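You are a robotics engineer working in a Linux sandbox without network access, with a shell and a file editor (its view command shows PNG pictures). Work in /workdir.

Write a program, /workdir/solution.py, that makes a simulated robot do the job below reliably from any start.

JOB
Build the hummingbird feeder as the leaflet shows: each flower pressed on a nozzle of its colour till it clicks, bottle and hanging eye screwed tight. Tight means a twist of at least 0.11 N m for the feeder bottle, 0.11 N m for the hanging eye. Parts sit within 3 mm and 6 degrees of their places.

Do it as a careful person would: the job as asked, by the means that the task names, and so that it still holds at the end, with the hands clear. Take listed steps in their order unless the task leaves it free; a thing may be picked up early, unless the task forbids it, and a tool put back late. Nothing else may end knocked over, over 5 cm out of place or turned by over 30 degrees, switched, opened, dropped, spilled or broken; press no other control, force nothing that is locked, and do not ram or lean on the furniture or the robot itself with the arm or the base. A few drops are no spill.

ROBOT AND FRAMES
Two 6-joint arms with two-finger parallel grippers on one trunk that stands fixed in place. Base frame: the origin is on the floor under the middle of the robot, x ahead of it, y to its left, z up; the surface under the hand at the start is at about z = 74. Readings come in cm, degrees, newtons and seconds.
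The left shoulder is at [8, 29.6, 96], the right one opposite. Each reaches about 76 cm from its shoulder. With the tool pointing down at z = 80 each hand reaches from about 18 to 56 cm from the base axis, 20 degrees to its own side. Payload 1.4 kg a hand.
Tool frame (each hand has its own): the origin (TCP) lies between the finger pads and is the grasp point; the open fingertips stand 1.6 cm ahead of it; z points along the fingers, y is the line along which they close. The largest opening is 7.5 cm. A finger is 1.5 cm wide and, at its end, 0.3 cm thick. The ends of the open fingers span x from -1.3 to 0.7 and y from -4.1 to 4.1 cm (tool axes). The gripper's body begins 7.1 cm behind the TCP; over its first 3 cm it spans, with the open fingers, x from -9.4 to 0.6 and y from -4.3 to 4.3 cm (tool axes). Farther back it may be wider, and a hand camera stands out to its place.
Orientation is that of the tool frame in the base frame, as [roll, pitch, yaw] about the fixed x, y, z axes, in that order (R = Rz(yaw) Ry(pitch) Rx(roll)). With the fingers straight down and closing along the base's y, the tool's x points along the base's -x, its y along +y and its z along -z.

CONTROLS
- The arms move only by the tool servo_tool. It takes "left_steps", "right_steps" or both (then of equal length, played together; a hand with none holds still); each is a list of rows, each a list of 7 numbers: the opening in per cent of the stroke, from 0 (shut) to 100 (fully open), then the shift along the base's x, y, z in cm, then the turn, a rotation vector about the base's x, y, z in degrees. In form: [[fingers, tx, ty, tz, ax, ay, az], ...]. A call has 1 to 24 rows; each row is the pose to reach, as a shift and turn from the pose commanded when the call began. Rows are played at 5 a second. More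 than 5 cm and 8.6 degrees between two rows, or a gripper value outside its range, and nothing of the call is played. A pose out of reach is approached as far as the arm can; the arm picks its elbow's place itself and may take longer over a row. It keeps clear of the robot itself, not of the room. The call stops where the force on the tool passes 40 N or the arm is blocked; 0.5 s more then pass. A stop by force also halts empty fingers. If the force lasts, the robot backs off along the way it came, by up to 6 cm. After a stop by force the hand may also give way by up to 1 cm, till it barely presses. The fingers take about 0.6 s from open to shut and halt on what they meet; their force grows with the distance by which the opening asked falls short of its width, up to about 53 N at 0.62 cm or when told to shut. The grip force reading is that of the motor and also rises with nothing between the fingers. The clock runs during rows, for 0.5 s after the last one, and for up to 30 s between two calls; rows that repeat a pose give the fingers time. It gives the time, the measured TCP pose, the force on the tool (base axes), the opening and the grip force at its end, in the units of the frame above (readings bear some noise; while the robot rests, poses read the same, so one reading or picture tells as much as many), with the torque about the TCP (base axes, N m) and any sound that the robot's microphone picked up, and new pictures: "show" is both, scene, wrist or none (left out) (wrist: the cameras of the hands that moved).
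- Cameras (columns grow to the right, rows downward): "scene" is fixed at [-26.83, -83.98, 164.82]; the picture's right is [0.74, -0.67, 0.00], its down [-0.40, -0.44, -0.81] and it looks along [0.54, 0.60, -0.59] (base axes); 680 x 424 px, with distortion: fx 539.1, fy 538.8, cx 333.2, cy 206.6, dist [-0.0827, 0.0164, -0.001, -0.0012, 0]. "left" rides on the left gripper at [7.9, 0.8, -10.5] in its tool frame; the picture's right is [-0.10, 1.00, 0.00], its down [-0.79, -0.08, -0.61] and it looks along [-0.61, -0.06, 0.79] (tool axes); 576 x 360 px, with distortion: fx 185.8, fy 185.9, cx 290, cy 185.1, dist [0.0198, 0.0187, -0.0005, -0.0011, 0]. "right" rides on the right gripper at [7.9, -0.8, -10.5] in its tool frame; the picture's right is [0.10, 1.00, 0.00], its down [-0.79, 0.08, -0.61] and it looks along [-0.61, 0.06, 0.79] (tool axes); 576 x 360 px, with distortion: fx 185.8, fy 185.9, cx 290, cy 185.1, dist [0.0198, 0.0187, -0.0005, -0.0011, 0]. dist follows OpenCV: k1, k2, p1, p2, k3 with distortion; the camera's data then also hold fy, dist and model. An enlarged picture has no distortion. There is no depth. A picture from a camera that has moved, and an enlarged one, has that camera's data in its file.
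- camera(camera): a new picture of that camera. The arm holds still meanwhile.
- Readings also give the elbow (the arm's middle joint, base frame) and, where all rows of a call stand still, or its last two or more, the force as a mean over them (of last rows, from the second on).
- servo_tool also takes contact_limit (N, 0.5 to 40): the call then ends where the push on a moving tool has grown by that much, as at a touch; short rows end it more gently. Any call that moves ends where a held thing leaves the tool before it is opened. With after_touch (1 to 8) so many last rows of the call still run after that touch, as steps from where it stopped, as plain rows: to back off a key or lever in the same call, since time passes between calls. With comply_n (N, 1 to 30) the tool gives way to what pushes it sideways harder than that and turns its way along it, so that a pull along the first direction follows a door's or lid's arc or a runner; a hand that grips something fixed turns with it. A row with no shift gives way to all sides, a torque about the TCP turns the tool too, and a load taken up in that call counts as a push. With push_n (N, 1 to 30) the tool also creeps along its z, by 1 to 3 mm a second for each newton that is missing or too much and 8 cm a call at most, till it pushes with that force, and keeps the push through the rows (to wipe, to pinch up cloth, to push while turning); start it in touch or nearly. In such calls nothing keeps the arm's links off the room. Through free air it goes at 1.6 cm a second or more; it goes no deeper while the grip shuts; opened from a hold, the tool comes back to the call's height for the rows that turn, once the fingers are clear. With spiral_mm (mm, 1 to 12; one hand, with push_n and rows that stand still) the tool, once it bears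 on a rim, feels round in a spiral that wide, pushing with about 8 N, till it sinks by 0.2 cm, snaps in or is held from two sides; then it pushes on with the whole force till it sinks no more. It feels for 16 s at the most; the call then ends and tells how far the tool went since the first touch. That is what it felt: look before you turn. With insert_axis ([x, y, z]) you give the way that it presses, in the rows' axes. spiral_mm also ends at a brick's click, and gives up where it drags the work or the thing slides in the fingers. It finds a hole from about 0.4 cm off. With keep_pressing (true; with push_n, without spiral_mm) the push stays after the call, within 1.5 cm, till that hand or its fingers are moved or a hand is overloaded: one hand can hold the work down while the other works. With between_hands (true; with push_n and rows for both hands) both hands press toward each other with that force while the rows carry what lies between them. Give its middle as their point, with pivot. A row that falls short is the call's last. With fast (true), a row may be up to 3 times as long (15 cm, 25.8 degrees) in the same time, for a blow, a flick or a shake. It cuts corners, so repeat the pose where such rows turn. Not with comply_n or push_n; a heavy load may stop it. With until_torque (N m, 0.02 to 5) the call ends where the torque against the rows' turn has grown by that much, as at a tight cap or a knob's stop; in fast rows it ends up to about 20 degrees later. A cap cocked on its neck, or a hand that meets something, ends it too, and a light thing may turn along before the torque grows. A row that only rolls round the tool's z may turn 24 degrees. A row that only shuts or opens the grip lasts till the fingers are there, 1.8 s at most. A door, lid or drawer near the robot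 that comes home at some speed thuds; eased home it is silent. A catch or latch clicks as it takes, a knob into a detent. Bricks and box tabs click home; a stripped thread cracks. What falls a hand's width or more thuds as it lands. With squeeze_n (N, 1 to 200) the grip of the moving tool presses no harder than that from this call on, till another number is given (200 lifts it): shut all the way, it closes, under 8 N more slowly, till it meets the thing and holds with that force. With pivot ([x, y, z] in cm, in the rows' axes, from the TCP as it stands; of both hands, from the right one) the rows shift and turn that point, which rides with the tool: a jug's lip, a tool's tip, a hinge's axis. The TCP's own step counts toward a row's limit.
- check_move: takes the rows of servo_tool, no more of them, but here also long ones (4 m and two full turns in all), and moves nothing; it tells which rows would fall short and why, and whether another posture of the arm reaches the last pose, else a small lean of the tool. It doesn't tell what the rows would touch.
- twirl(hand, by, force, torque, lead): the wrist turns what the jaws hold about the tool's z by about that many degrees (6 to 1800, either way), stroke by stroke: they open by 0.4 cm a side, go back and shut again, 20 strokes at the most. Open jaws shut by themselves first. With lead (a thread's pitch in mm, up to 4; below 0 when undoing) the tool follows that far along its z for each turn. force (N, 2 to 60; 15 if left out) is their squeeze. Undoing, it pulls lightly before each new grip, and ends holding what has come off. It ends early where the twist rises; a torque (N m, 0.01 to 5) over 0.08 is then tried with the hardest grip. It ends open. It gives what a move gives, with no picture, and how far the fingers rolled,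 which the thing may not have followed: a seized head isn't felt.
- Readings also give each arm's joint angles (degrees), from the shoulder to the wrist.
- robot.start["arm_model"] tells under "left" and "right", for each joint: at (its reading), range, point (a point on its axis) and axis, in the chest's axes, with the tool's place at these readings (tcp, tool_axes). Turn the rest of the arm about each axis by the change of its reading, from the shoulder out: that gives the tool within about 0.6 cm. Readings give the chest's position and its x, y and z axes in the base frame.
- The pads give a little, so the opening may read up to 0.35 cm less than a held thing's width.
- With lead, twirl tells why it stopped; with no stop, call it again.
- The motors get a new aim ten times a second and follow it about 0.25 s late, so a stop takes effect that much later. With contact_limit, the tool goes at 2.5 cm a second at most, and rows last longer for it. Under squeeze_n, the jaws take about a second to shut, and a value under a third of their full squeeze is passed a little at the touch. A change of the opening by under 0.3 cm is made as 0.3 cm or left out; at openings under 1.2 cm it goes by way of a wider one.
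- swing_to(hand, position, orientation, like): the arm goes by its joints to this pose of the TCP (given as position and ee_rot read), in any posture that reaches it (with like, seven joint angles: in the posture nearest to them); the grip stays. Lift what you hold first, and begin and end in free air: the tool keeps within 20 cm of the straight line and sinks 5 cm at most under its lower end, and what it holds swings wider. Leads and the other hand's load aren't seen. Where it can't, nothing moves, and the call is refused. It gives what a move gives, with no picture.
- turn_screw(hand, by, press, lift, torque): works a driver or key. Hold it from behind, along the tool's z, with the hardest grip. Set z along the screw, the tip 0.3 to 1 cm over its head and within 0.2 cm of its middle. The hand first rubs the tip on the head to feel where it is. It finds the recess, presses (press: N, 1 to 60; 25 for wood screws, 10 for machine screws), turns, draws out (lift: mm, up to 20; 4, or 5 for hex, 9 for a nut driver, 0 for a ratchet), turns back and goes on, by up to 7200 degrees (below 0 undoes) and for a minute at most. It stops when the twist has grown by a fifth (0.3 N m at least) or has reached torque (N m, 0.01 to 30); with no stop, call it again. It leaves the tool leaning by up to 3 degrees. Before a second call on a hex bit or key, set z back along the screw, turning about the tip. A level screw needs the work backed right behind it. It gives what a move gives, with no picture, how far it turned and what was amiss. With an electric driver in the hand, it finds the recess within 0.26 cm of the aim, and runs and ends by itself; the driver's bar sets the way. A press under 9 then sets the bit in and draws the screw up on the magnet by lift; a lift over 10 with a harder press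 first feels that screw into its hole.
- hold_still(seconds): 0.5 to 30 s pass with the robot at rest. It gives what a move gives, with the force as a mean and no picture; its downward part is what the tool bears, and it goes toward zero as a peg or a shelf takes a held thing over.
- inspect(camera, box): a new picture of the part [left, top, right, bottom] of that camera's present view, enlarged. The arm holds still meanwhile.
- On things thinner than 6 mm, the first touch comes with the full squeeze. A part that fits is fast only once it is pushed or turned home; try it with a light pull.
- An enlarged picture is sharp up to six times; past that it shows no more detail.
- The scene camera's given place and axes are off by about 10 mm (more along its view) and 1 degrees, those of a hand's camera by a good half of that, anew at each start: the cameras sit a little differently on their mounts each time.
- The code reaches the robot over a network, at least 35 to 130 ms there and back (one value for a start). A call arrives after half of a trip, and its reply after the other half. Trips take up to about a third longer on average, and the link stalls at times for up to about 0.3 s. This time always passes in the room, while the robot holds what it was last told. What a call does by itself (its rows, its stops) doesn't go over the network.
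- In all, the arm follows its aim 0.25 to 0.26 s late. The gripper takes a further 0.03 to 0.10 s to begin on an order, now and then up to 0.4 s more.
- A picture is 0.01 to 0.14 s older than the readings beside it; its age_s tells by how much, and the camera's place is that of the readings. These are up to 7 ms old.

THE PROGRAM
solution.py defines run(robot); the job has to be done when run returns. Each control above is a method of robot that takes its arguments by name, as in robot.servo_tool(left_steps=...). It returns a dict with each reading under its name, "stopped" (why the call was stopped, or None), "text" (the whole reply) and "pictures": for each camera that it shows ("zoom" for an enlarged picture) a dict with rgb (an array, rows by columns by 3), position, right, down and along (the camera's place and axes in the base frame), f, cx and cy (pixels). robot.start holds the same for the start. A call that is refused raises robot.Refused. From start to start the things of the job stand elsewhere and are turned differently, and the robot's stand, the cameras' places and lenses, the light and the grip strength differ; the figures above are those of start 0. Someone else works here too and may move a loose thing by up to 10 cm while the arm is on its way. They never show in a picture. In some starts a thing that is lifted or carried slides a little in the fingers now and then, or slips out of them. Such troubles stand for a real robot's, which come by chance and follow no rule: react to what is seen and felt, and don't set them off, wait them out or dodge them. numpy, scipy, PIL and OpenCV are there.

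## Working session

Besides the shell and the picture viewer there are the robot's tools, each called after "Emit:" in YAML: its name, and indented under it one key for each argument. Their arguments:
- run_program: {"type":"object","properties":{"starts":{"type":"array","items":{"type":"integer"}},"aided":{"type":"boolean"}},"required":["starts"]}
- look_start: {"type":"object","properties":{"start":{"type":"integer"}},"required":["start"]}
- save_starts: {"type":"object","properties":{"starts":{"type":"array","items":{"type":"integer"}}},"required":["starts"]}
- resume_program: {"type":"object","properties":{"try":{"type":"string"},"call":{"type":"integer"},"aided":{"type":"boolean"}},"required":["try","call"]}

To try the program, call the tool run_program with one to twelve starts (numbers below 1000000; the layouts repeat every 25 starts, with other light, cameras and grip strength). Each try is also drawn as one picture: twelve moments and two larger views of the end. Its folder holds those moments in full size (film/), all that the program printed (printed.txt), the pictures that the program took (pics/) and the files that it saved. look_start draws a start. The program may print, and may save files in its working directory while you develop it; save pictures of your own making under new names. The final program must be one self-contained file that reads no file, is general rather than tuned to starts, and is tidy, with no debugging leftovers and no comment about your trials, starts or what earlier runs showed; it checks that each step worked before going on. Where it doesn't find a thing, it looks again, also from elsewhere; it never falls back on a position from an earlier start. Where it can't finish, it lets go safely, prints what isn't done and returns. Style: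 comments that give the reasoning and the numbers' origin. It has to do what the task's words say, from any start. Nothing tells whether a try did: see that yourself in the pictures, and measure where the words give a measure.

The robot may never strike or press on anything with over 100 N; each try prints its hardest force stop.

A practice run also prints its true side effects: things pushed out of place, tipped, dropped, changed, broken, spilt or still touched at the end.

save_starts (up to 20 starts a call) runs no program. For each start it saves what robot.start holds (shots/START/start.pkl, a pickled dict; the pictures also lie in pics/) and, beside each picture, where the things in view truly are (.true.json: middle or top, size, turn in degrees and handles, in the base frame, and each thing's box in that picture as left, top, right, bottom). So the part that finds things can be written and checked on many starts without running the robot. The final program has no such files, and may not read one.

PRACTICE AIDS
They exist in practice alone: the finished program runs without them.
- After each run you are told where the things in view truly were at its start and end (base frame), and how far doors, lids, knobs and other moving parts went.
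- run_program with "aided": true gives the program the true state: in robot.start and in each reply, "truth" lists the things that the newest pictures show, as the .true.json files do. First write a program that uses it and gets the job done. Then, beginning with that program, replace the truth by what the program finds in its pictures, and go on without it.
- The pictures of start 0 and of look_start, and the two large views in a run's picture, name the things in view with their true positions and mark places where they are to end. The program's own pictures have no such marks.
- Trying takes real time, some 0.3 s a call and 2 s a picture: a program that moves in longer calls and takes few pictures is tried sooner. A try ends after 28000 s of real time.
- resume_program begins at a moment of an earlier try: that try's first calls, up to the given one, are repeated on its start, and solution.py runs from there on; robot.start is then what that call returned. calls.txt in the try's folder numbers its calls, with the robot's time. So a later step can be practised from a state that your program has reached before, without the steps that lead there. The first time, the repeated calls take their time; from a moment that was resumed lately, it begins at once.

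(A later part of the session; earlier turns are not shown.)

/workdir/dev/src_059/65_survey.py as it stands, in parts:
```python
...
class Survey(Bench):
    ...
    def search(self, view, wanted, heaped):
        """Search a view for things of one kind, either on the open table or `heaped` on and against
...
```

Emit:
run_program:
  starts: [512,537,523,522,519,514]
  aided: true

```text
start 512: the program ran to its end; ended at 1174 s after 719 calls; force stops 0; side effects: none; picture: runs/062_start512/film.png
truly, at the start (base frame, cm): feeder basin middle [57.8, -4.4, 76.7], turned 115.0 degrees; feeder cover middle [40.5, 23.6, 74.9], turned 76.0 degrees; rain hood middle [60.7, -26.9, 75.7], turned 105.0 degrees; ant cup middle [44.6, -20.4, 75.0], turned 18.0 degrees; yellow feeder flower middle [41.2, 37.7, 75.0], turned -88.0 degrees; white feeder flower middle [56.9, 14.0, 75.0], turned -174.0 degrees; yellow feeder flower middle [41.1, -2.9, 75.0], turned 178.0 degrees; white feeder flower middle [66.5, 22.4, 75.0], turned 130.0 degrees; yellow feeder flower middle [65.5, 42.8, 75.0], turned 81.0 degrees; white feeder flower middle [52.8, 33.5, 75.0], turned 5.0 degrees; feeder bottle middle [43.6, -49.7, 76.8], turned 135.0 degrees; hanging eye middle [45.9, -31.2, 74.9], turned 42.0 degrees
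truly, at the end (base frame, cm): feeder basin middle [30.8, -10.8, 76.7], turned -123.0 degrees; feeder cover middle [30.8, -10.8, 77.5], turned 20.0 degrees; rain hood middle [30.8, -10.8, 90.5], turned -117.0 degrees; ant cup middle [30.8, -10.8, 93.2], turned 172.0 degrees; yellow feeder flower middle [27.0, -7.6, 78.0], turned -157.0 degrees; white feeder flower middle [34.5, -14.0, 78.0], turned 143.0 degrees; yellow feeder flower middle [35.4, -9.1, 78.0], turned -168.0 degrees; white feeder flower middle [26.1, -12.5, 78.0], turned 81.0 degrees; yellow feeder flower middle [29.9, -15.6, 78.0], turned 128.0 degrees; white feeder flower middle [31.6, -6.0, 78.0], turned -75.0 degrees; feeder bottle middle [30.8, -10.8, 86.7], turned 148.0 degrees; hanging eye middle [30.8, -10.8, 96.2], turned -72.0 degrees
END left: [] calls 719 clock 1173.4
stat {'route': [66.0, 5.0], 'servo_tool': [487.0, 2805.0], 'inspect': [149.0, 195.0], 'fit': [892.0, 43.0], 'camera': [83.0, 108.0]} real 3185

start 537: the program ran to its end; ended at 1221 s after 773 calls; force stops 0; side effects: none; picture: runs/062_start537/film.png
truly, at the start (base frame, cm): feeder basin middle [57.8, -4.5, 76.7], turned 115.0 degrees; feeder cover middle [40.5, 23.5, 74.9], turned 76.0 degrees; rain hood middle [60.6, -26.9, 75.7], turned 105.0 degrees; ant cup middle [44.6, -20.5, 75.0], turned 18.0 degrees; yellow feeder flower middle [41.2, 37.7, 75.0], turned -88.0 degrees; white feeder flower middle [56.9, 14.0, 75.0], turned -174.0 degrees; yellow feeder flower middle [41.1, -2.9, 75.0], turned 178.0 degrees; white feeder flower middle [66.5, 22.4, 75.0], turned 130.0 degrees; yellow feeder flower middle [65.5, 42.7, 75.0], turned 81.0 degrees; white feeder flower middle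 [52.9, 33.5, 75.0], turned 5.0 degrees; feeder bottle middle [43.5, -49.7, 76.8], turned 135.0 degrees; hanging eye middle [45.9, -31.2, 74.9], turned 42.0 degrees
truly, at the end (base frame, cm): feeder basin middle [28.7, -8.0, 76.7], turned 69.0 degrees; feeder cover middle [28.7, -8.0, 77.5], turned -73.0 degrees; rain hood middle [28.6, -7.9, 90.5], turned -150.0 degrees; ant cup middle [28.7, -8.0, 93.2], turned 144.0 degrees; yellow feeder flower middle [32.0, -4.4, 78.0], turned 122.0 degrees; white feeder flower middle [25.3, -11.5, 78.0], turned 49.0 degrees; yellow feeder flower middle [23.9, -6.9, 78.0], turned 110.0 degrees; white feeder flower middle [27.2, -3.3, 78.0], turned -13.0 degrees; yellow feeder flower middle [30.1, -12.7, 78.0], turned 27.0 degrees; white feeder flower middle [33.4, -9.1, 78.0], turned -168.0 degrees; feeder bottle middle [28.7, -8.0, 86.7], turned -154.0 degrees; hanging eye middle [28.7, -8.0, 96.2], turned -61.0 degrees
END left: [] calls 773 clock 1220.8
stat {'route': [70.0, 6.0], 'servo_tool': [504.0, 2926.0], 'inspect': [173.0, 217.0], 'fit': [1093.0, 48.0], 'camera': [96.0, 125.0]} real 3355

start 523: the program ran to its end; ended at 1232 s after 736 calls; force stops 0; side effects: none; picture: runs/062_start523/film.png
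truly, at the start (base frame, cm): feeder basin middle [40.7, -9.9, 76.7], turned -8.0 degrees; feeder cover middle [38.2, 24.1, 74.9], turned 159.0 degrees; rain hood middle [61.9, 0.2, 75.7], turned -106.0 degrees; ant cup middle [50.9, -27.7, 75.0], turned -90.0 degrees; yellow feeder flower middle [65.5, 14.7, 75.0], turned 159.0 degrees; white feeder flower middle [58.5, 39.5, 75.0], turned 127.0 degrees; yellow feeder flower middle [56.7, 18.6, 75.0], turned -97.0 degrees; white feeder flower middle [46.7, 3.5, 75.0], turned -103.0 degrees; yellow feeder flower middle [71.0, 12.3, 75.0], turned 97.0 degrees; white feeder flower middle [62.5, 22.2, 75.0], turned -84.0 degrees; feeder bottle middle [63.7, -29.1, 76.8], turned 46.0 degrees; hanging eye middle [29.0, -33.0, 74.9], turned 46.0 degrees
truly, at the end (base frame, cm): feeder basin middle [30.6, -8.8, 76.7], turned -5.0 degrees; feeder cover middle [30.7, -8.7, 77.5], turned -170.0 degrees; rain hood middle [30.6, -8.8, 90.5], turned 42.0 degrees; ant cup middle [30.5, -8.8, 93.2], turned -173.0 degrees; yellow feeder flower middle [25.8, -9.6, 78.0], turned 180.0 degrees; white feeder flower middle [35.5, -7.9, 78.0], turned 11.0 degrees; yellow feeder flower middle [32.3, -4.1, 78.0], turned 93.0 degrees; white feeder flower middle [27.5, -5.0, 78.0], turned -142.0 degrees; yellow feeder flower middle [33.8, -12.5, 78.0], turned 51.0 degrees; white feeder flower middle [29.0, -13.3, 78.0], turned -144.0 degrees; feeder bottle middle [30.6, -8.8, 86.7], turned 33.0 degrees; hanging eye middle [30.6, -8.8, 96.2], turned -66.0 degrees
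END left: [] calls 736 clock 1231.3
stat {'route': [69.0, 5.0], 'servo_tool': [497.0, 2913.0], 'inspect': [152.0, 190.0], 'fit': [996.0, 46.0], 'camera': [87.0, 108.0]} real 3294

start 522: the program ran to its end; ended at 1273 s after 758 calls; force stops 0; side effects: none; picture: runs/062_start522/film.png
truly, at the start (base frame, cm): feeder basin middle [43.8, -6.9, 76.7], turned -92.0 degrees; feeder cover middle [35.0, 17.5, 74.9], turned 68.0 degrees; rain hood middle [64.9, -6.0, 75.7], turned 34.0 degrees; ant cup middle [25.2, -19.4, 75.0], turned -23.0 degrees; yellow feeder flower middle [59.3, 45.5, 75.0], turned 54.0 degrees; white feeder flower middle [45.5, 35.1, 75.0], turned 59.0 degrees; yellow feeder flower middle [47.0, 23.1, 75.0], turned -86.0 degrees; white feeder flower middle [50.1, 46.2, 75.0], turned 32.0 degrees; yellow feeder flower middle [67.2, 30.0, 75.0], turned -43.0 degrees; white feeder flower middle [39.9, 43.4, 75.0], turned 168.0 degrees; feeder bottle middle [66.2, 12.9, 76.8], turned -120.0 degrees; hanging eye middle [67.2, -18.9, 74.9], turned 24.0 degrees
truly, at the end (base frame, cm): feeder basin middle [30.9, -8.4, 76.7], turned -161.0 degrees; feeder cover middle [30.8, -8.5, 77.5], turned -14.0 degrees; rain hood middle [30.9, -8.5, 90.5], turned 178.0 degrees; ant cup middle [30.8, -8.5, 93.2], turned 115.0 degrees; yellow feeder flower middle [35.6, -9.6, 78.0], turned -137.0 degrees; white feeder flower middle [26.1, -7.3, 78.0], turned -113.0 degrees; yellow feeder flower middle [29.4, -3.8, 78.0], turned -180.0 degrees; white feeder flower middle [32.2, -13.2, 78.0], turned 4.0 degrees; yellow feeder flower middle [27.4, -12.0, 78.0], turned -147.0 degrees; white feeder flower middle [34.2,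 -4.9, 78.0], turned 37.0 degrees; feeder bottle middle [30.9, -8.4, 86.7], turned 63.0 degrees; hanging eye middle [30.9, -8.4, 96.2], turned -68.0 degrees
END left: [] calls 758 clock 1272.5
stat {'route': [73.0, 5.0], 'servo_tool': [512.0, 3029.0], 'inspect': [155.0, 232.0], 'fit': [1352.0, 66.0], 'camera': [91.0, 122.0]} real 3488

start 519: the program ran to its end; ended at 1256 s after 764 calls; force stops 0; side effects: none; picture: runs/062_start519/film.png
truly, at the start (base frame, cm): feeder basin middle [49.6, -15.1, 76.7], turned -92.0 degrees; feeder cover middle [34.0, 3.6, 74.9], turned -15.0 degrees; rain hood middle [59.3, -43.6, 75.7], turned 167.0 degrees; ant cup middle [37.6, -42.0, 75.0], turned -153.0 degrees; yellow feeder flower middle [59.5, 19.5, 75.0], turned 15.0 degrees; white feeder flower middle [64.7, -4.0, 75.0], turned -13.0 degrees; yellow feeder flower middle [53.6, 26.2, 75.0], turned -38.0 degrees; white feeder flower middle [44.7, 22.5, 75.0], turned -64.0 degrees; yellow feeder flower middle [33.7, 20.4, 75.0], turned -93.0 degrees; white feeder flower middle [70.8, -6.1, 75.0], turned 131.0 degrees; feeder bottle middle [67.4, -23.7, 76.8], turned -132.0 degrees; hanging eye middle [37.1, -21.2, 74.9], turned -169.0 degrees; folded yellow t-shirt middle [42.5, 77.5, 77.1], turned -89.0 degrees
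truly, at the end (base frame, cm): feeder basin middle [30.1, -7.9, 76.7], turned -128.0 degrees; feeder cover middle [30.1, -7.9, 77.5], turned -104.0 degrees; rain hood middle [30.1, -7.9, 90.5], turned -36.0 degrees; ant cup middle [30.0, -7.9, 93.2], turned 60.0 degrees; yellow feeder flower middle [26.5, -4.5, 78.0], turned 85.0 degrees; white feeder flower middle [31.2, -3.2, 78.0], turned -99.0 degrees; yellow feeder flower middle [28.9, -12.7, 78.0], turned -168.0 degrees; white feeder flower middle [33.6, -11.3, 78.0], turned -118.0 degrees; yellow feeder flower middle [34.8, -6.6, 78.0], turned 148.0 degrees; white feeder flower middle [25.4, -9.3, 78.0], turned 48.0 degrees; feeder bottle middle [30.1, -7.9, 86.7], turned 82.0 degrees; hanging eye middle [30.1, -7.9, 96.2], turned -67.0 degrees
END left: [] calls 764 clock 1255.8
stat {'route': [70.0, 5.0], 'servo_tool': [522.0, 3020.0], 'inspect': [156.0, 204.0], 'fit': [1066.0, 54.0], 'camera': [86.0, 105.0]} real 3420

start 514: the program ran to its end; ended at 1121 s after 698 calls; force stops 0; side effects: none; picture: runs/062_start514/film.png
truly, at the start (base frame, cm): feeder basin middle [43.4, -3.4, 76.7], turned 84.0 degrees; feeder cover middle [45.1, 38.5, 74.9], turned 167.0 degrees; rain hood middle [63.7, -19.4, 75.7], turned 8.0 degrees; ant cup middle [42.5, -34.5, 75.0], turned -129.0 degrees; yellow feeder flower middle [27.1, 15.2, 75.0], turned -46.0 degrees; white feeder flower middle [73.0, 18.5, 75.0], turned -28.0 degrees; yellow feeder flower middle [53.3, 11.3, 75.0], turned -115.0 degrees; white feeder flower middle [61.2, 39.6, 75.0], turned 158.0 degrees; yellow feeder flower middle [45.4, 23.7, 75.0], turned -167.0 degrees; white feeder flower middle [58.0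, 3.0, 75.0], turned -150.0 degrees; feeder bottle middle [44.6, -19.5, 76.8], turned -171.0 degrees; hanging eye middle [35.9, -51.2, 74.9], turned 137.0 degrees
truly, at the end (base frame, cm): feeder basin middle [31.5, -9.2, 76.7], turned 152.0 degrees; feeder cover middle [31.5, -9.2, 77.5], turned 90.0 degrees; rain hood middle [31.6, -9.1, 90.5], turned -155.0 degrees; ant cup middle [31.6, -9.2, 93.2], turned 92.0 degrees; yellow feeder flower middle [31.5, -4.3, 78.0], turned -24.0 degrees; white feeder flower middle [35.8, -6.7, 78.0], turned 66.0 degrees; yellow feeder flower middle [35.8, -11.6, 78.0], turned -136.0 degrees; white feeder flower middle [31.5, -14.1, 78.0], turned 100.0 degrees; yellow feeder flower middle [27.3, -11.6, 78.0], turned -127.0 degrees; white feeder flower middle [27.3, -6.7, 78.0], turned -117.0 degrees; feeder bottle middle [31.5, -9.2, 86.7], turned 157.0 degrees; hanging eye middle [31.5, -9.2, 96.2], turned -65.0 degrees
END left: [] calls 698 clock 1120.6
stat {'route': [60.0, 4.0], 'servo_tool': [467.0, 3029.0], 'inspect': [148.0, 180.0], 'fit': [903.0, 42.0], 'camera': [83.0, 103.0]} real 3389
```

```bash
cd /workdir; dev/sum 062 | cut -c1-200; cat > dev/ps <<'E'
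#!/usr/bin/env python3
import re,glob,sys,numpy as np
rows=[]
for f in sorted(f for r in sys.argv[1:] for f in glob.glob(f'/workdir/runs/{r}_*/log.txt')):
    last=None
    for l in open(f):
        m=re.search(r'align (\w+) +off\[(.*?)\] err\[(.*?)\]',l)
        if m: last=(np.array(m[2].split(),float),np.array(m[3].split(),float))
        m=re.search(r'press_on (\w+) +(True|False) off\[(.*?)\]',l)
        if m and last:
            foot=np.array([6,30 if m[1]=='left' else -30]); u=np.array([32,-7])-foot; u=u/np.linalg.norm(u); R=np.array([u,[-u[1],u[0]]])
            true=R@(last[0]-last[1])[:2]; after=R@(np.array(m[3].split(),float)-last[0])[:2]
            rows.append((m[1]=='left',m[2]=='True',*true,*after))
R=np.array(rows,float); np.set_printoptions(precision=2,suppress=True)
for left in(1,0):
    for ok in(1,0):
        k=R[(R[:,0]==left)&(R[:,1]==ok)]
        if len(k): print('left' if left else 'right','ok' if ok else 'miss',len(k),'true offset before (rad,tan)',k[:,2:4].mean(0),k[:,2:4].std(0),'shift in press',k[:,4:].mean(0),k[:,4:].std(0))
E
chmod +x dev/ps; dev/ps 062
```

```text
== 062_start512 snaps 6 other-sounds[] twist 0.165 0.200  False 0 turned 0 seated draws 0 pinch 0
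== 062_start514 snaps 6 other-sounds[] twist 0.210 0.210  False 0 turned 0 seated draws 0 pinch 0
== 062_start519 snaps 6 other-sounds[] twist 0.220 0.260  False 0 turned 0 seated draws 0 pinch 0
== 062_start522 snaps 6 other-sounds[] twist 0.210 0.220  False 0 turned 0 seated draws 0 pinch 0
136:basin: the basin has left the right hand
220:cover: the cover has left the left hand
361:yellow flower 2: the fingers closed to 0.0 cm on the yellow flower
1165:hood: the hood has left the right hand
   [45] servo_tool stopped in row 5 (right hand): the held thing left the tool; the commanded pose is now the measured one {}
   [80] servo_tool stopped in row 7 (left hand): the held thing left the tool; the commanded pose is now the measured one {}
   [515] servo_tool stopped in row 9 (right hand): the held thing left the tool; the commanded pose is now the measured one {}
== 062_start523 snaps 6 other-sounds[] twist 0.270 0.225  False 1 turned 1 seated draws 0 pinch 0
186:cover: the cover is not where it was
== 062_start537 snaps 6 other-sounds[ 1 'heard': 'thud' ] twist 0.160 0.170  False 1 turned 0 seated draws 0 pinch 0
171:basin: the basin is not where it was
1326:hanging eye: the hanging eye is not on the feeder
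left ok 34 true offset before (rad,tan) [-0.    0.01] [0.08 0.09] shift in press [-0.13 -0.08] [0.14 0.12]
right ok 2 true offset before (rad,tan) [ 0.04 -0.09] [0.05 0.02] shift in press [-0.18  0.23] [0.04 0.02]
```

```bash
cd /workdir; sed -n 152,176p runs/062_start537/log.txt | cut -c1-170; echo ...; sed -n 1262,1330p runs/062_start537/log.txt | grep -v "fit\[.*\(flower\|cover\|cup\|hood\)" | cut -c1-170
```

```text
      fit[48] right hanging eye n17 q0.76 s0.3 d[-0.01  0.01 -0.01  0.15 -0.12 -0.07] sd[0.09 0.07 0.09] -> [0.09 0.05 0.08]
   [49] r n7 at[ 33.84 -34.01  77.43] off[ 0.35 -0.34  0.46] F[-0.3, -0.9, 1.4] T[0.01, -0.01, 0.06] g2.97  
   [50] r n7 at[ 33.78 -33.95  76.39] off[ 0.29 -0.29  0.82] F[-0.8, 0.1, 3.5] T[0.01, 0.08, -0.06] g2.97  
   [51] r n5 at[ 33.76 -33.94  76.36] off[ 0.25 -0.28  1.08] F[-2.5, -1.6, 6.6] T[0.04, -0.04, -0.01] g2.97  
   [52] r n2 at[ 33.68 -33.83  76.49] off[ 0.08 -0.16 -0.15] F[2.3, 0.0, -1.3] T[-0.03, -0.03, 0.0] g2.97  
   [53] r n3 at[ 33.52 -33.79  76.52] off[-0.07 -0.12 -0.12] F[3.2, -1.1, -0.8] T[0.02, 0.03, 0.04] g4.16  
   [54] r n5 at[ 33.77 -33.7   79.59] off[-0.37  0.06 -0.5 ] F[1.3, -1.2, -3.0] T[0.01, -0.06, 0.0] g4.16  
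      fit[55] right yellow flower n157 q0.72 s1.8 d[-0.33  0.11  0.23  0.02  0.05  0.41] sd[0.62 0.65 0.14] -> [0.04 0.01 0.07]
  [55] set_down right   
  [55] pick right basin slant20 tilt20 at[56 -5 79] 
   [57] r n30 at[54.4  -5.62 87.12] off[ 0.24 -0.52  0.22] F[4.5, 1.7, 2.1] T[-0.02, 0.04, -0.01] g4.65  
      fit[58] right basin n471 q0.04 s0.3 d[ 0.18  0.08 -0.01 -0.02  0.04 -0.  ] sd[0.69 0.37 0.19] -> [0.13 0.08 0.12]
      fit[58] right white flower n87 q0.84 s1.2 d[ 0.74  0.25  0.   -0.01 -0.07 -0.09] sd[0.69 0.38 0.22] -> [0.09 0.18 0.14]
      fit[58] right white flower n81 q0.55 s0.3 d[-0.01 -0.   -0.03 -0.04 -0.01  0.02] sd[0.14 0.22 0.18] -> [0.06 0.21 0.1 ]
      fit[58] right white flower n83 q0.72 s0.4 d[-0.03  0.03 -0.01 -0.   -0.    0.1 ] sd[0.13 0.22 0.18] -> [0.12 0.2  0.12]
      fit[58] right yellow flower n79 q0.65 s0.1 d[ 0.01  0.   -0.01 -0.01 -0.01  0.03] sd[0.16 0.25 0.18] -> [0.11 0.25 0.1 ]
      fit[59] right basin n530 q0.03 s0.6 d[-0.01 -0.06  0.07 -0.04  0.01  0.02] sd[0.13 0.15 0.15] -> [0.06 0.05 0.08]
   [60] r n3 at[53.67 -5.9  87.1 ] off[ 0.22 -0.5   0.24] F[4.3, 1.1, 1.9] T[-0.04, 0.05, 0.01] g4.65  
      fit[61] right basin n474 q0.04 s1.1 d[ 0.06  0.17 -0.11  0.1   0.1  -0.01] sd[0.13 0.15 0.15] -> [0.09 0.07 0.09]
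basin: the basin is not where it was
  [61] recover 
      fit[62] right cover n163 q0.88 s0.6 d[ 0.03  0.03  0.03 -0.02  0.11  0.03] sd[0.1  0.19 0.15] -> [0.02 0.14 0.08]
      fit[62] right white flower n87 q0.85 s0.3 d[-0.02 -0.    0.01  0.02 -0.02  0.  ] sd[0.08 0.14 0.1 ] -> [0.06 0.13 0.09]
      fit[62] right white flower n81 q0.57 s0.4 d[-0.03 -0.01  0.    0.01  0.    0.  ] sd[0.07 0.18 0.1 ] -> [0.05 0.18 0.08]
      fit[62] right white flower n83 q0.54 s0.3 d[-0.01  0.02  0.01  0.01 -0.02  0.04] sd[0.1  0.16 0.11] -> [0.09 0.15 0.09]
...
   [586] r n8 at[28.42 -9.18 95.64] off[ 0.17 -0.15  0.31] F[0.4, -2.3, 2.4] T[-0.03, 0.01, 0.04] g2.28  
   [587] r n8 at[28.52 -9.14 95.84] off[ 0.23 -0.13  0.47] F[-0.2, -1.0, 2.2] T[-0.05, 0.02, 0.01] g2.28  
   [588] r n8 at[28.37 -9.09 96.  ] off[ 0.07 -0.09  0.64] F[0.7, -1.1, -0.1] T[0.02, -0.06, 0.05] g2.28  
      fit[589] right hanging eye n134 q0.59 s0.7 d[-0.01 -0.02 -0.01 -0.68  0.09 -0.04] sd[0.05 0.11 0.07] -> [0.02 0.06 0.03]
      fit[590] right bottle n17 q0.09 s0.2 d[-0.   -0.01  0.01  0.01  0.03  0.  ] sd[0.06 0.08 0.06] -> [0.05 0.08 0.05]
      fit[590] right hanging eye n61 q0.67 s0.7 d[ 0.02  0.02 -0.01  0.04 -0.07 -0.1 ] sd[0.04 0.08 0.06] -> [0.03 0.08 0.04]
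      fit[591] scene basin n288 q0.68 s4.2 d[-0.37 -0.16 -0.1   0.21  0.23  0.  ] sd[0.1  0.26 0.22] -> [0.01 0.09 0.09]
      fit[591] scene bottle n44 q0.84 s1.0 d[-0.03  0.06 -0.04  0.03  0.09 -0.  ] sd[0.04 0.24 0.2 ] -> [0.03 0.22 0.19]
      fit[591] scene hanging eye n0 q0.00 s0.0 d[0. 0. 0. 0. 0. 0.] sd[0.06 0.25 0.17] -> 0
   [592] r n8 at[28.01 -9.59 95.95] off[ 0.2  -0.21  0.6 ] F[0.8, -1.9, 2.0] T[-0.04, 0.03, 0.04] g2.28  
      fit[593] right hanging eye n131 q0.64 s0.5 d[-0.01  0.    0.   -0.3   0.08  0.07] sd[0.04 0.08 0.06] -> [0.02 0.06 0.03]
      fit[594] right bottle n19 q0.36 s0.5 d[-0.03  0.01 -0.    0.01  0.03  0.  ] sd[0.05 0.08 0.05] -> [0.03 0.08 0.05]
      fit[594] right hanging eye n61 q0.65 s0.7 d[ 0.02  0.02 -0.01  0.04 -0.05 -0.08] sd[0.04 0.07 0.05] -> [0.03 0.07 0.04]
      fit[595] scene basin n203 q0.84 s0.9 d[-0.02  0.06 -0.09 -0.01 -0.01 -0.  ] sd[0.04 0.24 0.22] -> [0.01 0.09 0.09]
      fit[595] scene bottle n46 q0.85 s0.8 d[-0.02  0.07 -0.04  0.03  0.06 -0.  ] sd[0.04 0.24 0.2 ] -> [0.03 0.21 0.19]
      fit[595] scene hanging eye n0 q0.00 s0.0 d[0. 0. 0. 0. 0. 0.] sd[0.06 0.25 0.16] -> 0
  [595] align right    off[ 0.07 -0.04  0.74] err[-0.01  0.38 -0.07] tilt1
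   [596] r n7 at[27.98 -9.53 95.24] off[ 0.18 -0.12  0.55] F[1.6, -1.7, 2.6] T[-0.07, 0.11, 0.01] g2.28  
   [597] r n11 at[27.88 -9.43 95.17] off[0.64 0.3  2.11] F[-1.0, -1.4, 5.3] T[-0.03, 0.08, 0.01] g2.28  
   [598] r n10 at[28.26 -9.52 95.14] off[-0.51  0.77  1.71] F[-3.8, 0.8, 2.1] T[0.07, 0.02, 0.1] g2.28  
      fit[599] right bottle n17 q0.71 s1.3 d[-0.04  0.09 -0.01  0.08  0.06 -0.  ] sd[0.06 0.11 0.06] -> [0.03 0.08 0.06]
      fit[599] right hanging eye n32 q0.58 s0.4 d[ 0.01  0.01 -0.01  0.01 -0.02 -0.09] sd[0.04 0.07 0.05] -> [0.03 0.07 0.05]
      fit[600] scene basin n211 q0.78 s0.9 d[ 0.05  0.14 -0.05 -0.07 -0.02 -0.  ] sd[0.14 0.28 0.22] -> [0.01 0.1  0.09]
      fit[600] scene bottle n40 q0.92 s0.8 d[-0.01  0.08 -0.04  0.03  0.05  0.  ] sd[0.05 0.24 0.2 ] -> [0.04 0.22 0.19]
      fit[600] scene hanging eye n0 q0.00 s0.0 d[0. 0. 0. 0. 0. 0.] sd[0.06 0.25 0.17] -> 0
   [601] r n10 at[28.   -9.52 95.56] off[ 0.26 -0.08  0.35] F[2.4, 0.3, -0.5] T[0.03, -0.04, 0.05] g2.28  
  [601] shove right False way[2.13 0.26 0.  ]
  [601] touch_on right    True off[0.04 0.01 0.34] F[2.4, 0.3, -0.5] err[ 0.06  0.46 -0.06] tilt2
   [602] r n2 at[27.92 -9.48 95.79] off[ 0.08 -0.16 -0.31] F[1.2, 0.0, -1.5] T[-0.02, 0.0, -0.04] g2.28  
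   [603] servo_tool None {'heard': 'thud'}
   [603] r n3 at[27.9  -9.48 95.94] off[ 0.06 -0.16 -0.15] F[0.1, 0.9, -2.7] T[0.0, -0.05, -0.03] g3.46  thud
   [604] r n5 at[ 27.18 -11.45  98.19] off[-0.17  0.17 -0.45] F[0.3, 3.9, -4.8] T[0.0, -0.04, -0.11] g3.46  
      fit[605] right hanging eye n57 q0.08 s0.4 d[ 0.    0.01 -0.04 -0.03 -0.04 -0.01] sd[0.08 0.12 0.11] -> [0.06 0.11 0.09]
      fit[606] scene basin n198 q0.78 s0.7 d[ 0.02 -0.1   0.05 -0.07  0.12  0.  ] sd[0.13 0.27 0.22] -> [0.01 0.09 0.09]
      fit[606] scene bottle n60 q0.88 s0.3 d[ 0.    0.06 -0.04  0.03 -0.01  0.  ] sd[0.04 0.24 0.2 ] -> [0.03 0.21 0.19]
      fit[606] scene hanging eye n0 q0.00 s0.0 d[0. 0. 0. 0. 0. 0.] sd[0.08 0.25 0.19] -> 0
      fit[607] right hanging eye n170 q0.11 s2.1 d[-0.11  0.05 -0.16 -0.09 -0.03 -0.32] sd[0.08 0.11 0.11] -> [0.03 0.09 0.03]
      fit[608] scene hanging eye n0 q0.00 s0.0 d[0. 0. 0. 0. 0. 0.] sd[0.08 0.25 0.19] -> 0
      fit[609] right hanging eye n82 q0.14 s2.9 d[-0.32  0.03  1.96 -0.42 -0.79  0.48] sd[0.21 0.22 0.81] -> [0.08 0.2  0.11]
      fit[610] scene basin n199 q0.81 s0.5 d[-0.01 -0.07  0.04 -0.02  0.06 -0.  ] sd[0.04 0.24 0.22] -> [0.01 0.09 0.09]
      fit[610] scene bottle n60 q0.88 s0.3 d[ 0.    0.06 -0.04  0.02 -0.    0.  ] sd[0.04 0.24 0.2 ] -> [0.03 0.21 0.19]
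      fit[610] scene hanging eye n0 q0.00 s0.0 d[0. 0. 0. 0. 0. 0.] sd[0.21 0.32 0.82] -> 0
      fit[611] right hanging eye n201 q0.13 s4.4 d[-0.58  0.06  2.37 -4.34 -6.09 -2.91] sd[0.21 0.22 0.81] -> [0.05 0.16 0.09]
      fit[612] scene hanging eye n0 q0.00 s0.0 d[0. 0. 0. 0. 0. 0.] sd[0.21 0.32 0.82] -> 0
hanging eye: the hanging eye is not on the feeder
  [612] recover 
      fit[616] scene basin n175 q0.88 s0.3 d[ 0.01 -0.    0.01  0.01 -0.03  0.  ] sd[0.05 0.24 0.22] -> [0.02 0.14 0.15]
```

```bash
cd /workdir; sed -n 1225,1262p runs/062_start537/log.txt | grep -v "fit\[.*\(flower\|cover\)" | cut -c1-170; cat dev/pp; dev/pp 2 700 062_start537:584,590,594,599
```

```text
   [572] r n8 at[29.07 -8.64 95.97] off[ 0.15 -0.16  0.41] F[-0.5, -1.4, 2.5] T[-0.01, 0.09, -0.01] g2.28  
      fit[573] right hanging eye n135 q0.59 s0.3 d[-0.01 -0.01  0.   -0.04  0.09 -0.07] sd[0.04 0.07 0.05] -> [0.02 0.05 0.03]
      fit[574] right hood n122 q0.63 s0.8 d[-0.02 -0.03 -0.03  0.03 -0.08  0.  ] sd[0.07 0.09 0.07] -> [0.02 0.04 0.02]
      fit[574] right bottle n19 q0.54 s0.7 d[ 0.04  0.02 -0.01  0.01 -0.01 -0.  ] sd[0.05 0.08 0.06] -> [0.03 0.07 0.05]
      fit[574] right ant cup n52 q0.73 s0.4 d[ 0.01 -0.    0.   -0.11  0.01 -0.  ] sd[0.05 0.07 0.05] -> [0.03 0.06 0.02]
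      fit[574] right hanging eye n62 q0.58 s0.5 d[ 0.01  0.01 -0.01  0.03 -0.03  0.01] sd[0.04 0.07 0.05] -> [0.03 0.07 0.04]
      fit[575] scene basin n204 q0.84 s0.3 d[-0.    0.   -0.   -0.02  0.05 -0.  ] sd[0.04 0.24 0.22] -> [0.01 0.09 0.09]
      fit[575] scene hood n85 q0.85 s0.3 d[ 0.01 -0.01  0.02  0.    0.   -0.  ] sd[0.04 0.24 0.18] -> [0.03 0.21 0.16]
      fit[575] scene bottle n44 q0.90 s0.5 d[-0.    0.06 -0.04  0.03  0.02  0.  ] sd[0.04 0.24 0.2 ] -> [0.03 0.22 0.19]
      fit[575] scene ant cup n0 q0.00 s0.0 d[0. 0. 0. 0. 0. 0.] sd[0.04 0.24 0.17] -> 0
      fit[575] scene hanging eye n0 q0.00 s0.0 d[0. 0. 0. 0. 0. 0.] sd[0.05 0.25 0.16] -> 0
  [575] align right    off[ 0.03 -0.02  0.7 ] err[0.11 0.24 0.  ] tilt1
   [576] r n7 at[28.97 -8.58 95.26] off[ 0.06 -0.08  0.36] F[-0.3, -1.7, 2.7] T[-0.02, 0.14, 0.02] g2.28  
   [577] r n12 at[28.99 -8.46 95.2 ] off[0.64 0.39 1.98] F[0.1, -0.4, 3.3] T[-0.08, -0.04, 0.0] g2.28  
   [578] r n11 at[29.47 -8.61 95.2 ] off[-0.48  0.69  1.48] F[-4.3, 0.5, 0.6] T[0.03, 0.04, -0.02] g2.28  
      fit[579] right hood n113 q0.62 s1.2 d[ 0.27 -0.4  -0.01  0.64  0.93 -0.  ] sd[0.49 0.5  0.1 ] -> [0.03 0.07 0.02]
      fit[579] right bottle n14 q0.50 s0.9 d[-0.03  0.07 -0.01  0.07  0.04 -0.  ] sd[0.06 0.11 0.06] -> [0.03 0.09 0.06]
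      fit[579] right ant cup n54 q0.72 s1.2 d[-0.06 -0.01 -0.   -0.1   0.09 -0.01] sd[0.06 0.1  0.05] -> [0.03 0.07 0.02]
      fit[579] right hanging eye n27 q0.62 s0.6 d[ 0.01  0.02 -0.01  0.    0.   -0.  ] sd[0.04 0.07 0.05] -> [0.03 0.07 0.05]
      fit[580] scene basin n215 q0.80 s2.4 d[ 0.05  0.39 -0.02  0.33  0.16 -0.  ] sd[0.14 0.28 0.22] -> [0.01 0.1  0.09]
      fit[580] scene hood n84 q0.84 s1.5 d[ 0.08 -0.06  0.07 -0.12  0.13 -0.  ] sd[0.06 0.24 0.18] -> [0.03 0.21 0.16]
      fit[580] scene bottle n37 q0.85 s1.0 d[-0.02  0.1  -0.05  0.04  0.05  0.  ] sd[0.05 0.24 0.2 ] -> [0.04 0.22 0.19]
      fit[580] scene ant cup n0 q0.00 s0.0 d[0. 0. 0. 0. 0. 0.] sd[0.05 0.24 0.17] -> 0
      fit[580] scene hanging eye n0 q0.00 s0.0 d[0. 0. 0. 0. 0. 0.] sd[0.06 0.25 0.17] -> 0
  [580] touch_on right    False off[ 0.43  0.07 -0.06] F[-4.3, 0.5, 0.6] err[ 0.27 -0.   -0.06] tilt1
   [581] r n5 at[28.81 -8.76 95.45] off[-0.09 -0.27 -1.31] F[5.1, 0.5, -2.5] T[0.03, -0.12, 0.05] g2.28  
      fit[582] right hanging eye n123 q0.49 s0.5 d[ 0.02  0.05  0.05 -0.08  0.32  0.41] sd[0.08 0.16 0.16] -> [0.03 0.1  0.05]
      fit[583] right hood n110 q0.43 s2.9 d[-0.24 -1.01  0.13 -0.01  0.25  0.02] sd[0.4 0.4 0.1] -> [0.08 0.07 0.02]
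      fit[583] right bottle n18 q0.70 s2.6 d[-0.76 -0.7   0.01  0.03  0.02  0.02] sd[0.4 0.4 0.1] -> [0.03 0.1  0.09]
      fit[583] right ant cup n54 q0.48 s2.8 d[ 0.13 -0.14 -0.08  0.15  0.49  0.07] sd[0.07 0.13 0.09] -> [0.05 0.1  0.03]
      fit[583] right hanging eye n41 q0.74 s0.6 d[ 0.02  0.01 -0.01 -0.01 -0.06 -0.06] sd[0.05 0.11 0.07] -> [0.04 0.1  0.06]
      fit[584] scene basin n293 q0.63 s5.7 d[-0.54 -0.34 -0.15  0.25 -0.    0.01] sd[0.11 0.28 0.22] -> [0.01 0.09 0.09]
      fit[584] scene hood n98 q0.09 s1.4 d[-0.03 -0.23  0.    0.14 -0.    0.01] sd[0.11 0.28 0.18] -> [0.1  0.23 0.18]
      fit[584] scene bottle n60 q0.14 s0.9 d[-0.03 -0.16  0.01 -0.03  0.01  0.01] sd[0.11 0.27 0.2 ] -> [0.07 0.22 0.2 ]
      fit[584] scene ant cup n0 q0.00 s0.0 d[0. 0. 0. 0. 0. 0.] sd[0.11 0.28 0.17] -> 0
      fit[584] scene hanging eye n0 q0.00 s0.0 d[0. 0. 0. 0. 0. 0.] sd[0.1  0.27 0.18] -> 0
   [585] r n7 at[28.22 -9.08 95.68] off[ 0.02 -0.04  0.43] F[0.9, -1.4, 3.4] T[-0.04, 0.01, 0.03] g2.28  
   [586] r n8 at[28.42 -9.18 95.64] off[ 0.17 -0.15  0.31] F[0.4, -2.3, 2.4] T[-0.03, 0.01, 0.04] g2.28  
#!/usr/bin/env python3
# raw pictures: pp cols width run:call,call ... -> pics/a.png
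import sys,glob
from PIL import Image,ImageDraw
cols,w=int(sys.argv[1]),int(sys.argv[2]); ims=[]
for a in sys.argv[3:]:
    run,ns=a.split(':')
    calls=[int(l.split()[0]) for l in open(f'/workdir/runs/{run}/calls.txt') if l.split()[-1] in('inspect','camera')]
    fs=[f for f in sorted(glob.glob(f'/workdir/runs/{run}/pics/*.png'),key=lambda f:int(f.split('/')[-1].split('_')[0])) if '/000_' not in f]
    for n in ns.split(','):
        n=int(n); n=calls[n] if n<0 else n
        im=Image.open(fs[calls.index(n)-len(calls)]).convert('RGB'); im=im.resize((w,w*5//8),Image.LANCZOS); ImageDraw.Draw(im).text((3,3),f'{run} {n}',fill=(255,255,0)); ims.append(im)
h=w*5//8; W=Image.new('RGB',(w*cols,h*((len(ims)+cols-1)//cols)))
for i,im in enumerate(ims): W.paste(im,(w*(i%cols),h*(i//cols)))
W.save('/workdir/pics/a.png')
```

View /workdir/pics/a.png

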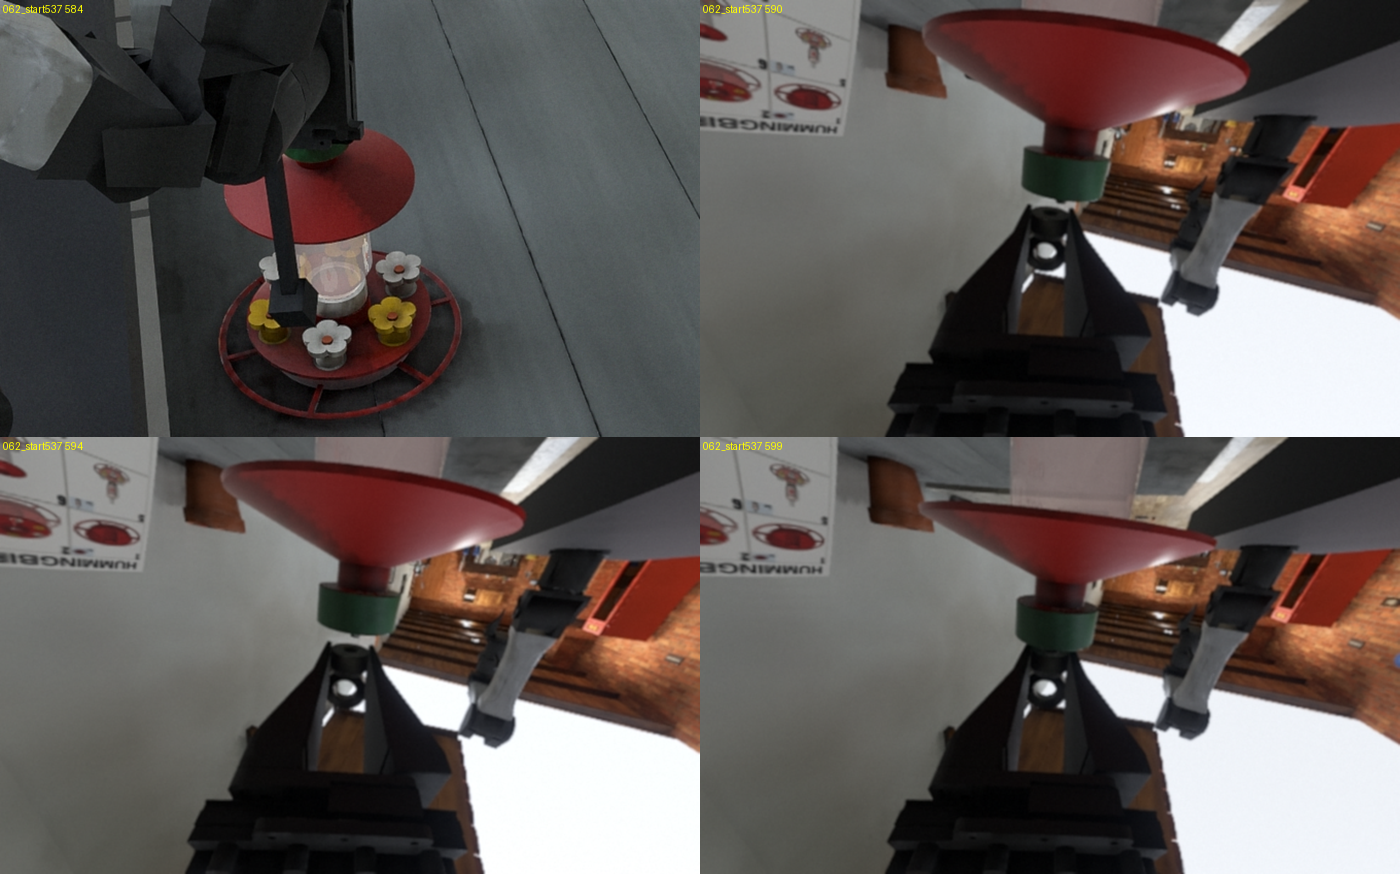

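```bash
cd /workdir; dev/rg 062_start537 585 600 150 | grep "hood\|cup"; dev/rg 062_start537 556 571 150 | grep -v "fit\[.*\(flower\|cover\|scene\)"; grep -h "pick right hanging\|pick left hanging" runs/05[89]*/log.txt runs/062*/log.txt | grep -o "slant[-0-9]*" | sort | uniq -c | tr '\n' ' '
```

```text
      fit[590] right hood n122 q0.63 s5.1 d[-0.59 -0.37 -0.06  0.1  -0.3   0.04] sd[0.12 0.16 0.12] -> [0.03 0.05 0.02]
      fit[590] right ant cup n57 q0.65 s0.9 d[-0.02  0.    0.03 -0.13  0.01 -0.01] sd[0.05 0.08 0.05] -> [0.03 0.07 0.02]
      fit[591] scene hood n93 q0.85 s0.4 d[ 0.01 -0.04  0.02 -0.    0.03  0.  ] sd[0.06 0.24 0.18] -> [0.02 0.19 0.15]
      fit[591] scene ant cup n0 q0.00 s0.0 d[0. 0. 0. 0. 0. 0.] sd[0.05 0.24 0.17] -> 0
      fit[594] right hood n118 q0.65 s1.1 d[-0.06 -0.05 -0.02 -0.09 -0.15  0.01] sd[0.08 0.09 0.08] -> [0.03 0.05 0.02]
      fit[594] right ant cup n51 q0.71 s0.3 d[ 0.    0.01  0.   -0.07  0.06 -0.  ] sd[0.05 0.08 0.05] -> [0.03 0.06 0.02]
      fit[595] scene hood n86 q0.85 s0.5 d[ 0.01 -0.05  0.03 -0.01  0.02  0.  ] sd[0.04 0.24 0.18] -> [0.03 0.21 0.17]
      fit[595] scene ant cup n0 q0.00 s0.0 d[0. 0. 0. 0. 0. 0.] sd[0.04 0.24 0.17] -> 0
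      fit[599] right hood n105 q0.60 s0.7 d[ 0.07 -0.12 -0.05 -0.12  0.33 -0.  ] sd[0.49 0.5  0.1 ] -> [0.03 0.08 0.03]
      fit[599] right ant cup n52 q0.75 s0.6 d[ 0.   -0.02 -0.02 -0.1   0.1   0.  ] sd[0.05 0.09 0.05] -> [0.03 0.07 0.03]
      fit[600] scene hood n82 q0.85 s1.0 d[ 0.05 -0.02  0.05 -0.08  0.07 -0.  ] sd[0.06 0.24 0.18] -> [0.04 0.21 0.17]
      fit[600] scene ant cup n0 q0.00 s0.0 d[0. 0. 0. 0. 0. 0.] sd[0.05 0.24 0.17] -> 0
   [556] r n6 at[ 43.17 -30.74  80.23] off[-0.74  0.45 -0.27] F[0.7, 0.5, -2.3] T[-0.02, -0.04, -0.02] g2.31  
      fit[557] right hanging eye n171 q0.56 s1.6 d[ 0.11 -0.18 -0.14  0.37 -2.05 -1.9 ] sd[0.14 0.15 0.19] -> [0.01 0.01 0.07]
   [559] r n35 at[29.12 -8.44 97.44] off[ 0.22 -0.13  0.1 ] F[2.7, -0.2, 0.7] T[-0.06, 0.08, -0.1] g2.28  
  [559] carry right  q[ 25 -30 156 -23  42  16] tilt76 slid[-0.24 -0.03  0.   -2.51 -1.08  0.66]
      fit[560] right hanging eye n133 q0.67 s0.7 d[ 0.02  0.1   0.05  0.34  0.24 -0.3 ] sd[0.08 0.17 0.16] -> [0.02 0.07 0.03]
      fit[561] right hood n70 q0.80 s2.5 d[-0.18 -0.03 -0.22 -0.17 -0.39  0.03] sd[0.13 0.15 0.14] -> [0.01 0.05 0.02]
      fit[561] right ant cup n63 q0.95 s0.8 d[-0.04 -0.    0.01 -0.09 -0.05  0.  ] sd[0.05 0.09 0.06] -> [0.03 0.07 0.01]
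      fit[561] right hanging eye n62 q0.63 s0.4 d[ 0.01  0.02 -0.01  0.08 -0.01 -0.08] sd[0.05 0.09 0.06] -> [0.04 0.08 0.05]
   [563] r n7 at[29.04 -8.62 95.53] off[ 0.18 -0.09  0.21] F[1.5, -1.4, 0.1] T[0.05, -0.06, 0.06] g2.28  
   [564] r n8 at[29.1  -8.59 95.82] off[ 0.14 -0.1   0.26] F[-0.5, -2.0, 1.3] T[-0.05, 0.07, 0.0] g2.28  
      fit[565] right hanging eye n130 q0.64 s0.3 d[-0.01  0.01  0.01  0.11  0.01 -0.11] sd[0.04 0.09 0.06] -> [0.02 0.06 0.03]
      fit[566] right hood n121 q0.65 s1.4 d[-0.09 -0.02 -0.04  0.03 -0.24  0.02] sd[0.1  0.11 0.09] -> [0.03 0.05 0.02]
      fit[566] right bottle n16 q0.60 s0.6 d[ 0.03  0.02 -0.    0.02 -0.02 -0.  ] sd[0.06 0.08 0.06] -> [0.03 0.07 0.06]
      fit[566] right ant cup n51 q0.78 s0.8 d[-0.03 -0.01  0.03 -0.07  0.03  0.  ] sd[0.05 0.08 0.05] -> [0.03 0.06 0.02]
      fit[566] right hanging eye n60 q0.66 s0.4 d[ 0.    0.01 -0.01  0.01 -0.02 -0.02] sd[0.04 0.08 0.05] -> [0.03 0.07 0.04]
   [568] r n7 at[29.11 -8.59 96.09] off[ 0.16 -0.11  0.52] F[0.5, -0.7, 1.5] T[0.02, -0.03, 0.01] g2.28  
      fit[569] right hanging eye n134 q0.63 s0.3 d[-0.    0.    0.01 -0.07  0.06  0.09] sd[0.04 0.08 0.06] -> [0.02 0.06 0.03]
      fit[570] right hood n121 q0.68 s0.9 d[-0.04 -0.   -0.01  0.02 -0.15  0.01] sd[0.07 0.09 0.07] -> [0.02 0.04 0.02]
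      fit[570] right bottle n17 q0.33 s0.5 d[ 0.02  0.01 -0.    0.01  0.   -0.  ] sd[0.05 0.08 0.06] -> [0.03 0.07 0.06]
      fit[570] right ant cup n54 q0.70 s0.7 d[-0.01 -0.    0.03 -0.06  0.04  0.  ] sd[0.05 0.07 0.05] -> [0.03 0.06 0.02]
      fit[570] right hanging eye n61 q0.61 s0.7 d[ 0.02  0.01 -0.02  0.03 -0.04  0.02] sd[0.04 0.07 0.05] -> [0.03 0.07 0.04]
      1 slant-106       1 slant-107       2 slant-116       2 slant-142       1 slant-52       9 slant-58       4 slant-59       1 slant-63       2 slant-66       1 slant106       1 slant107       1 slant117       1 slant136       4 slant67       3 slant68       4 slant69       1 slant70       3 slant77 
```

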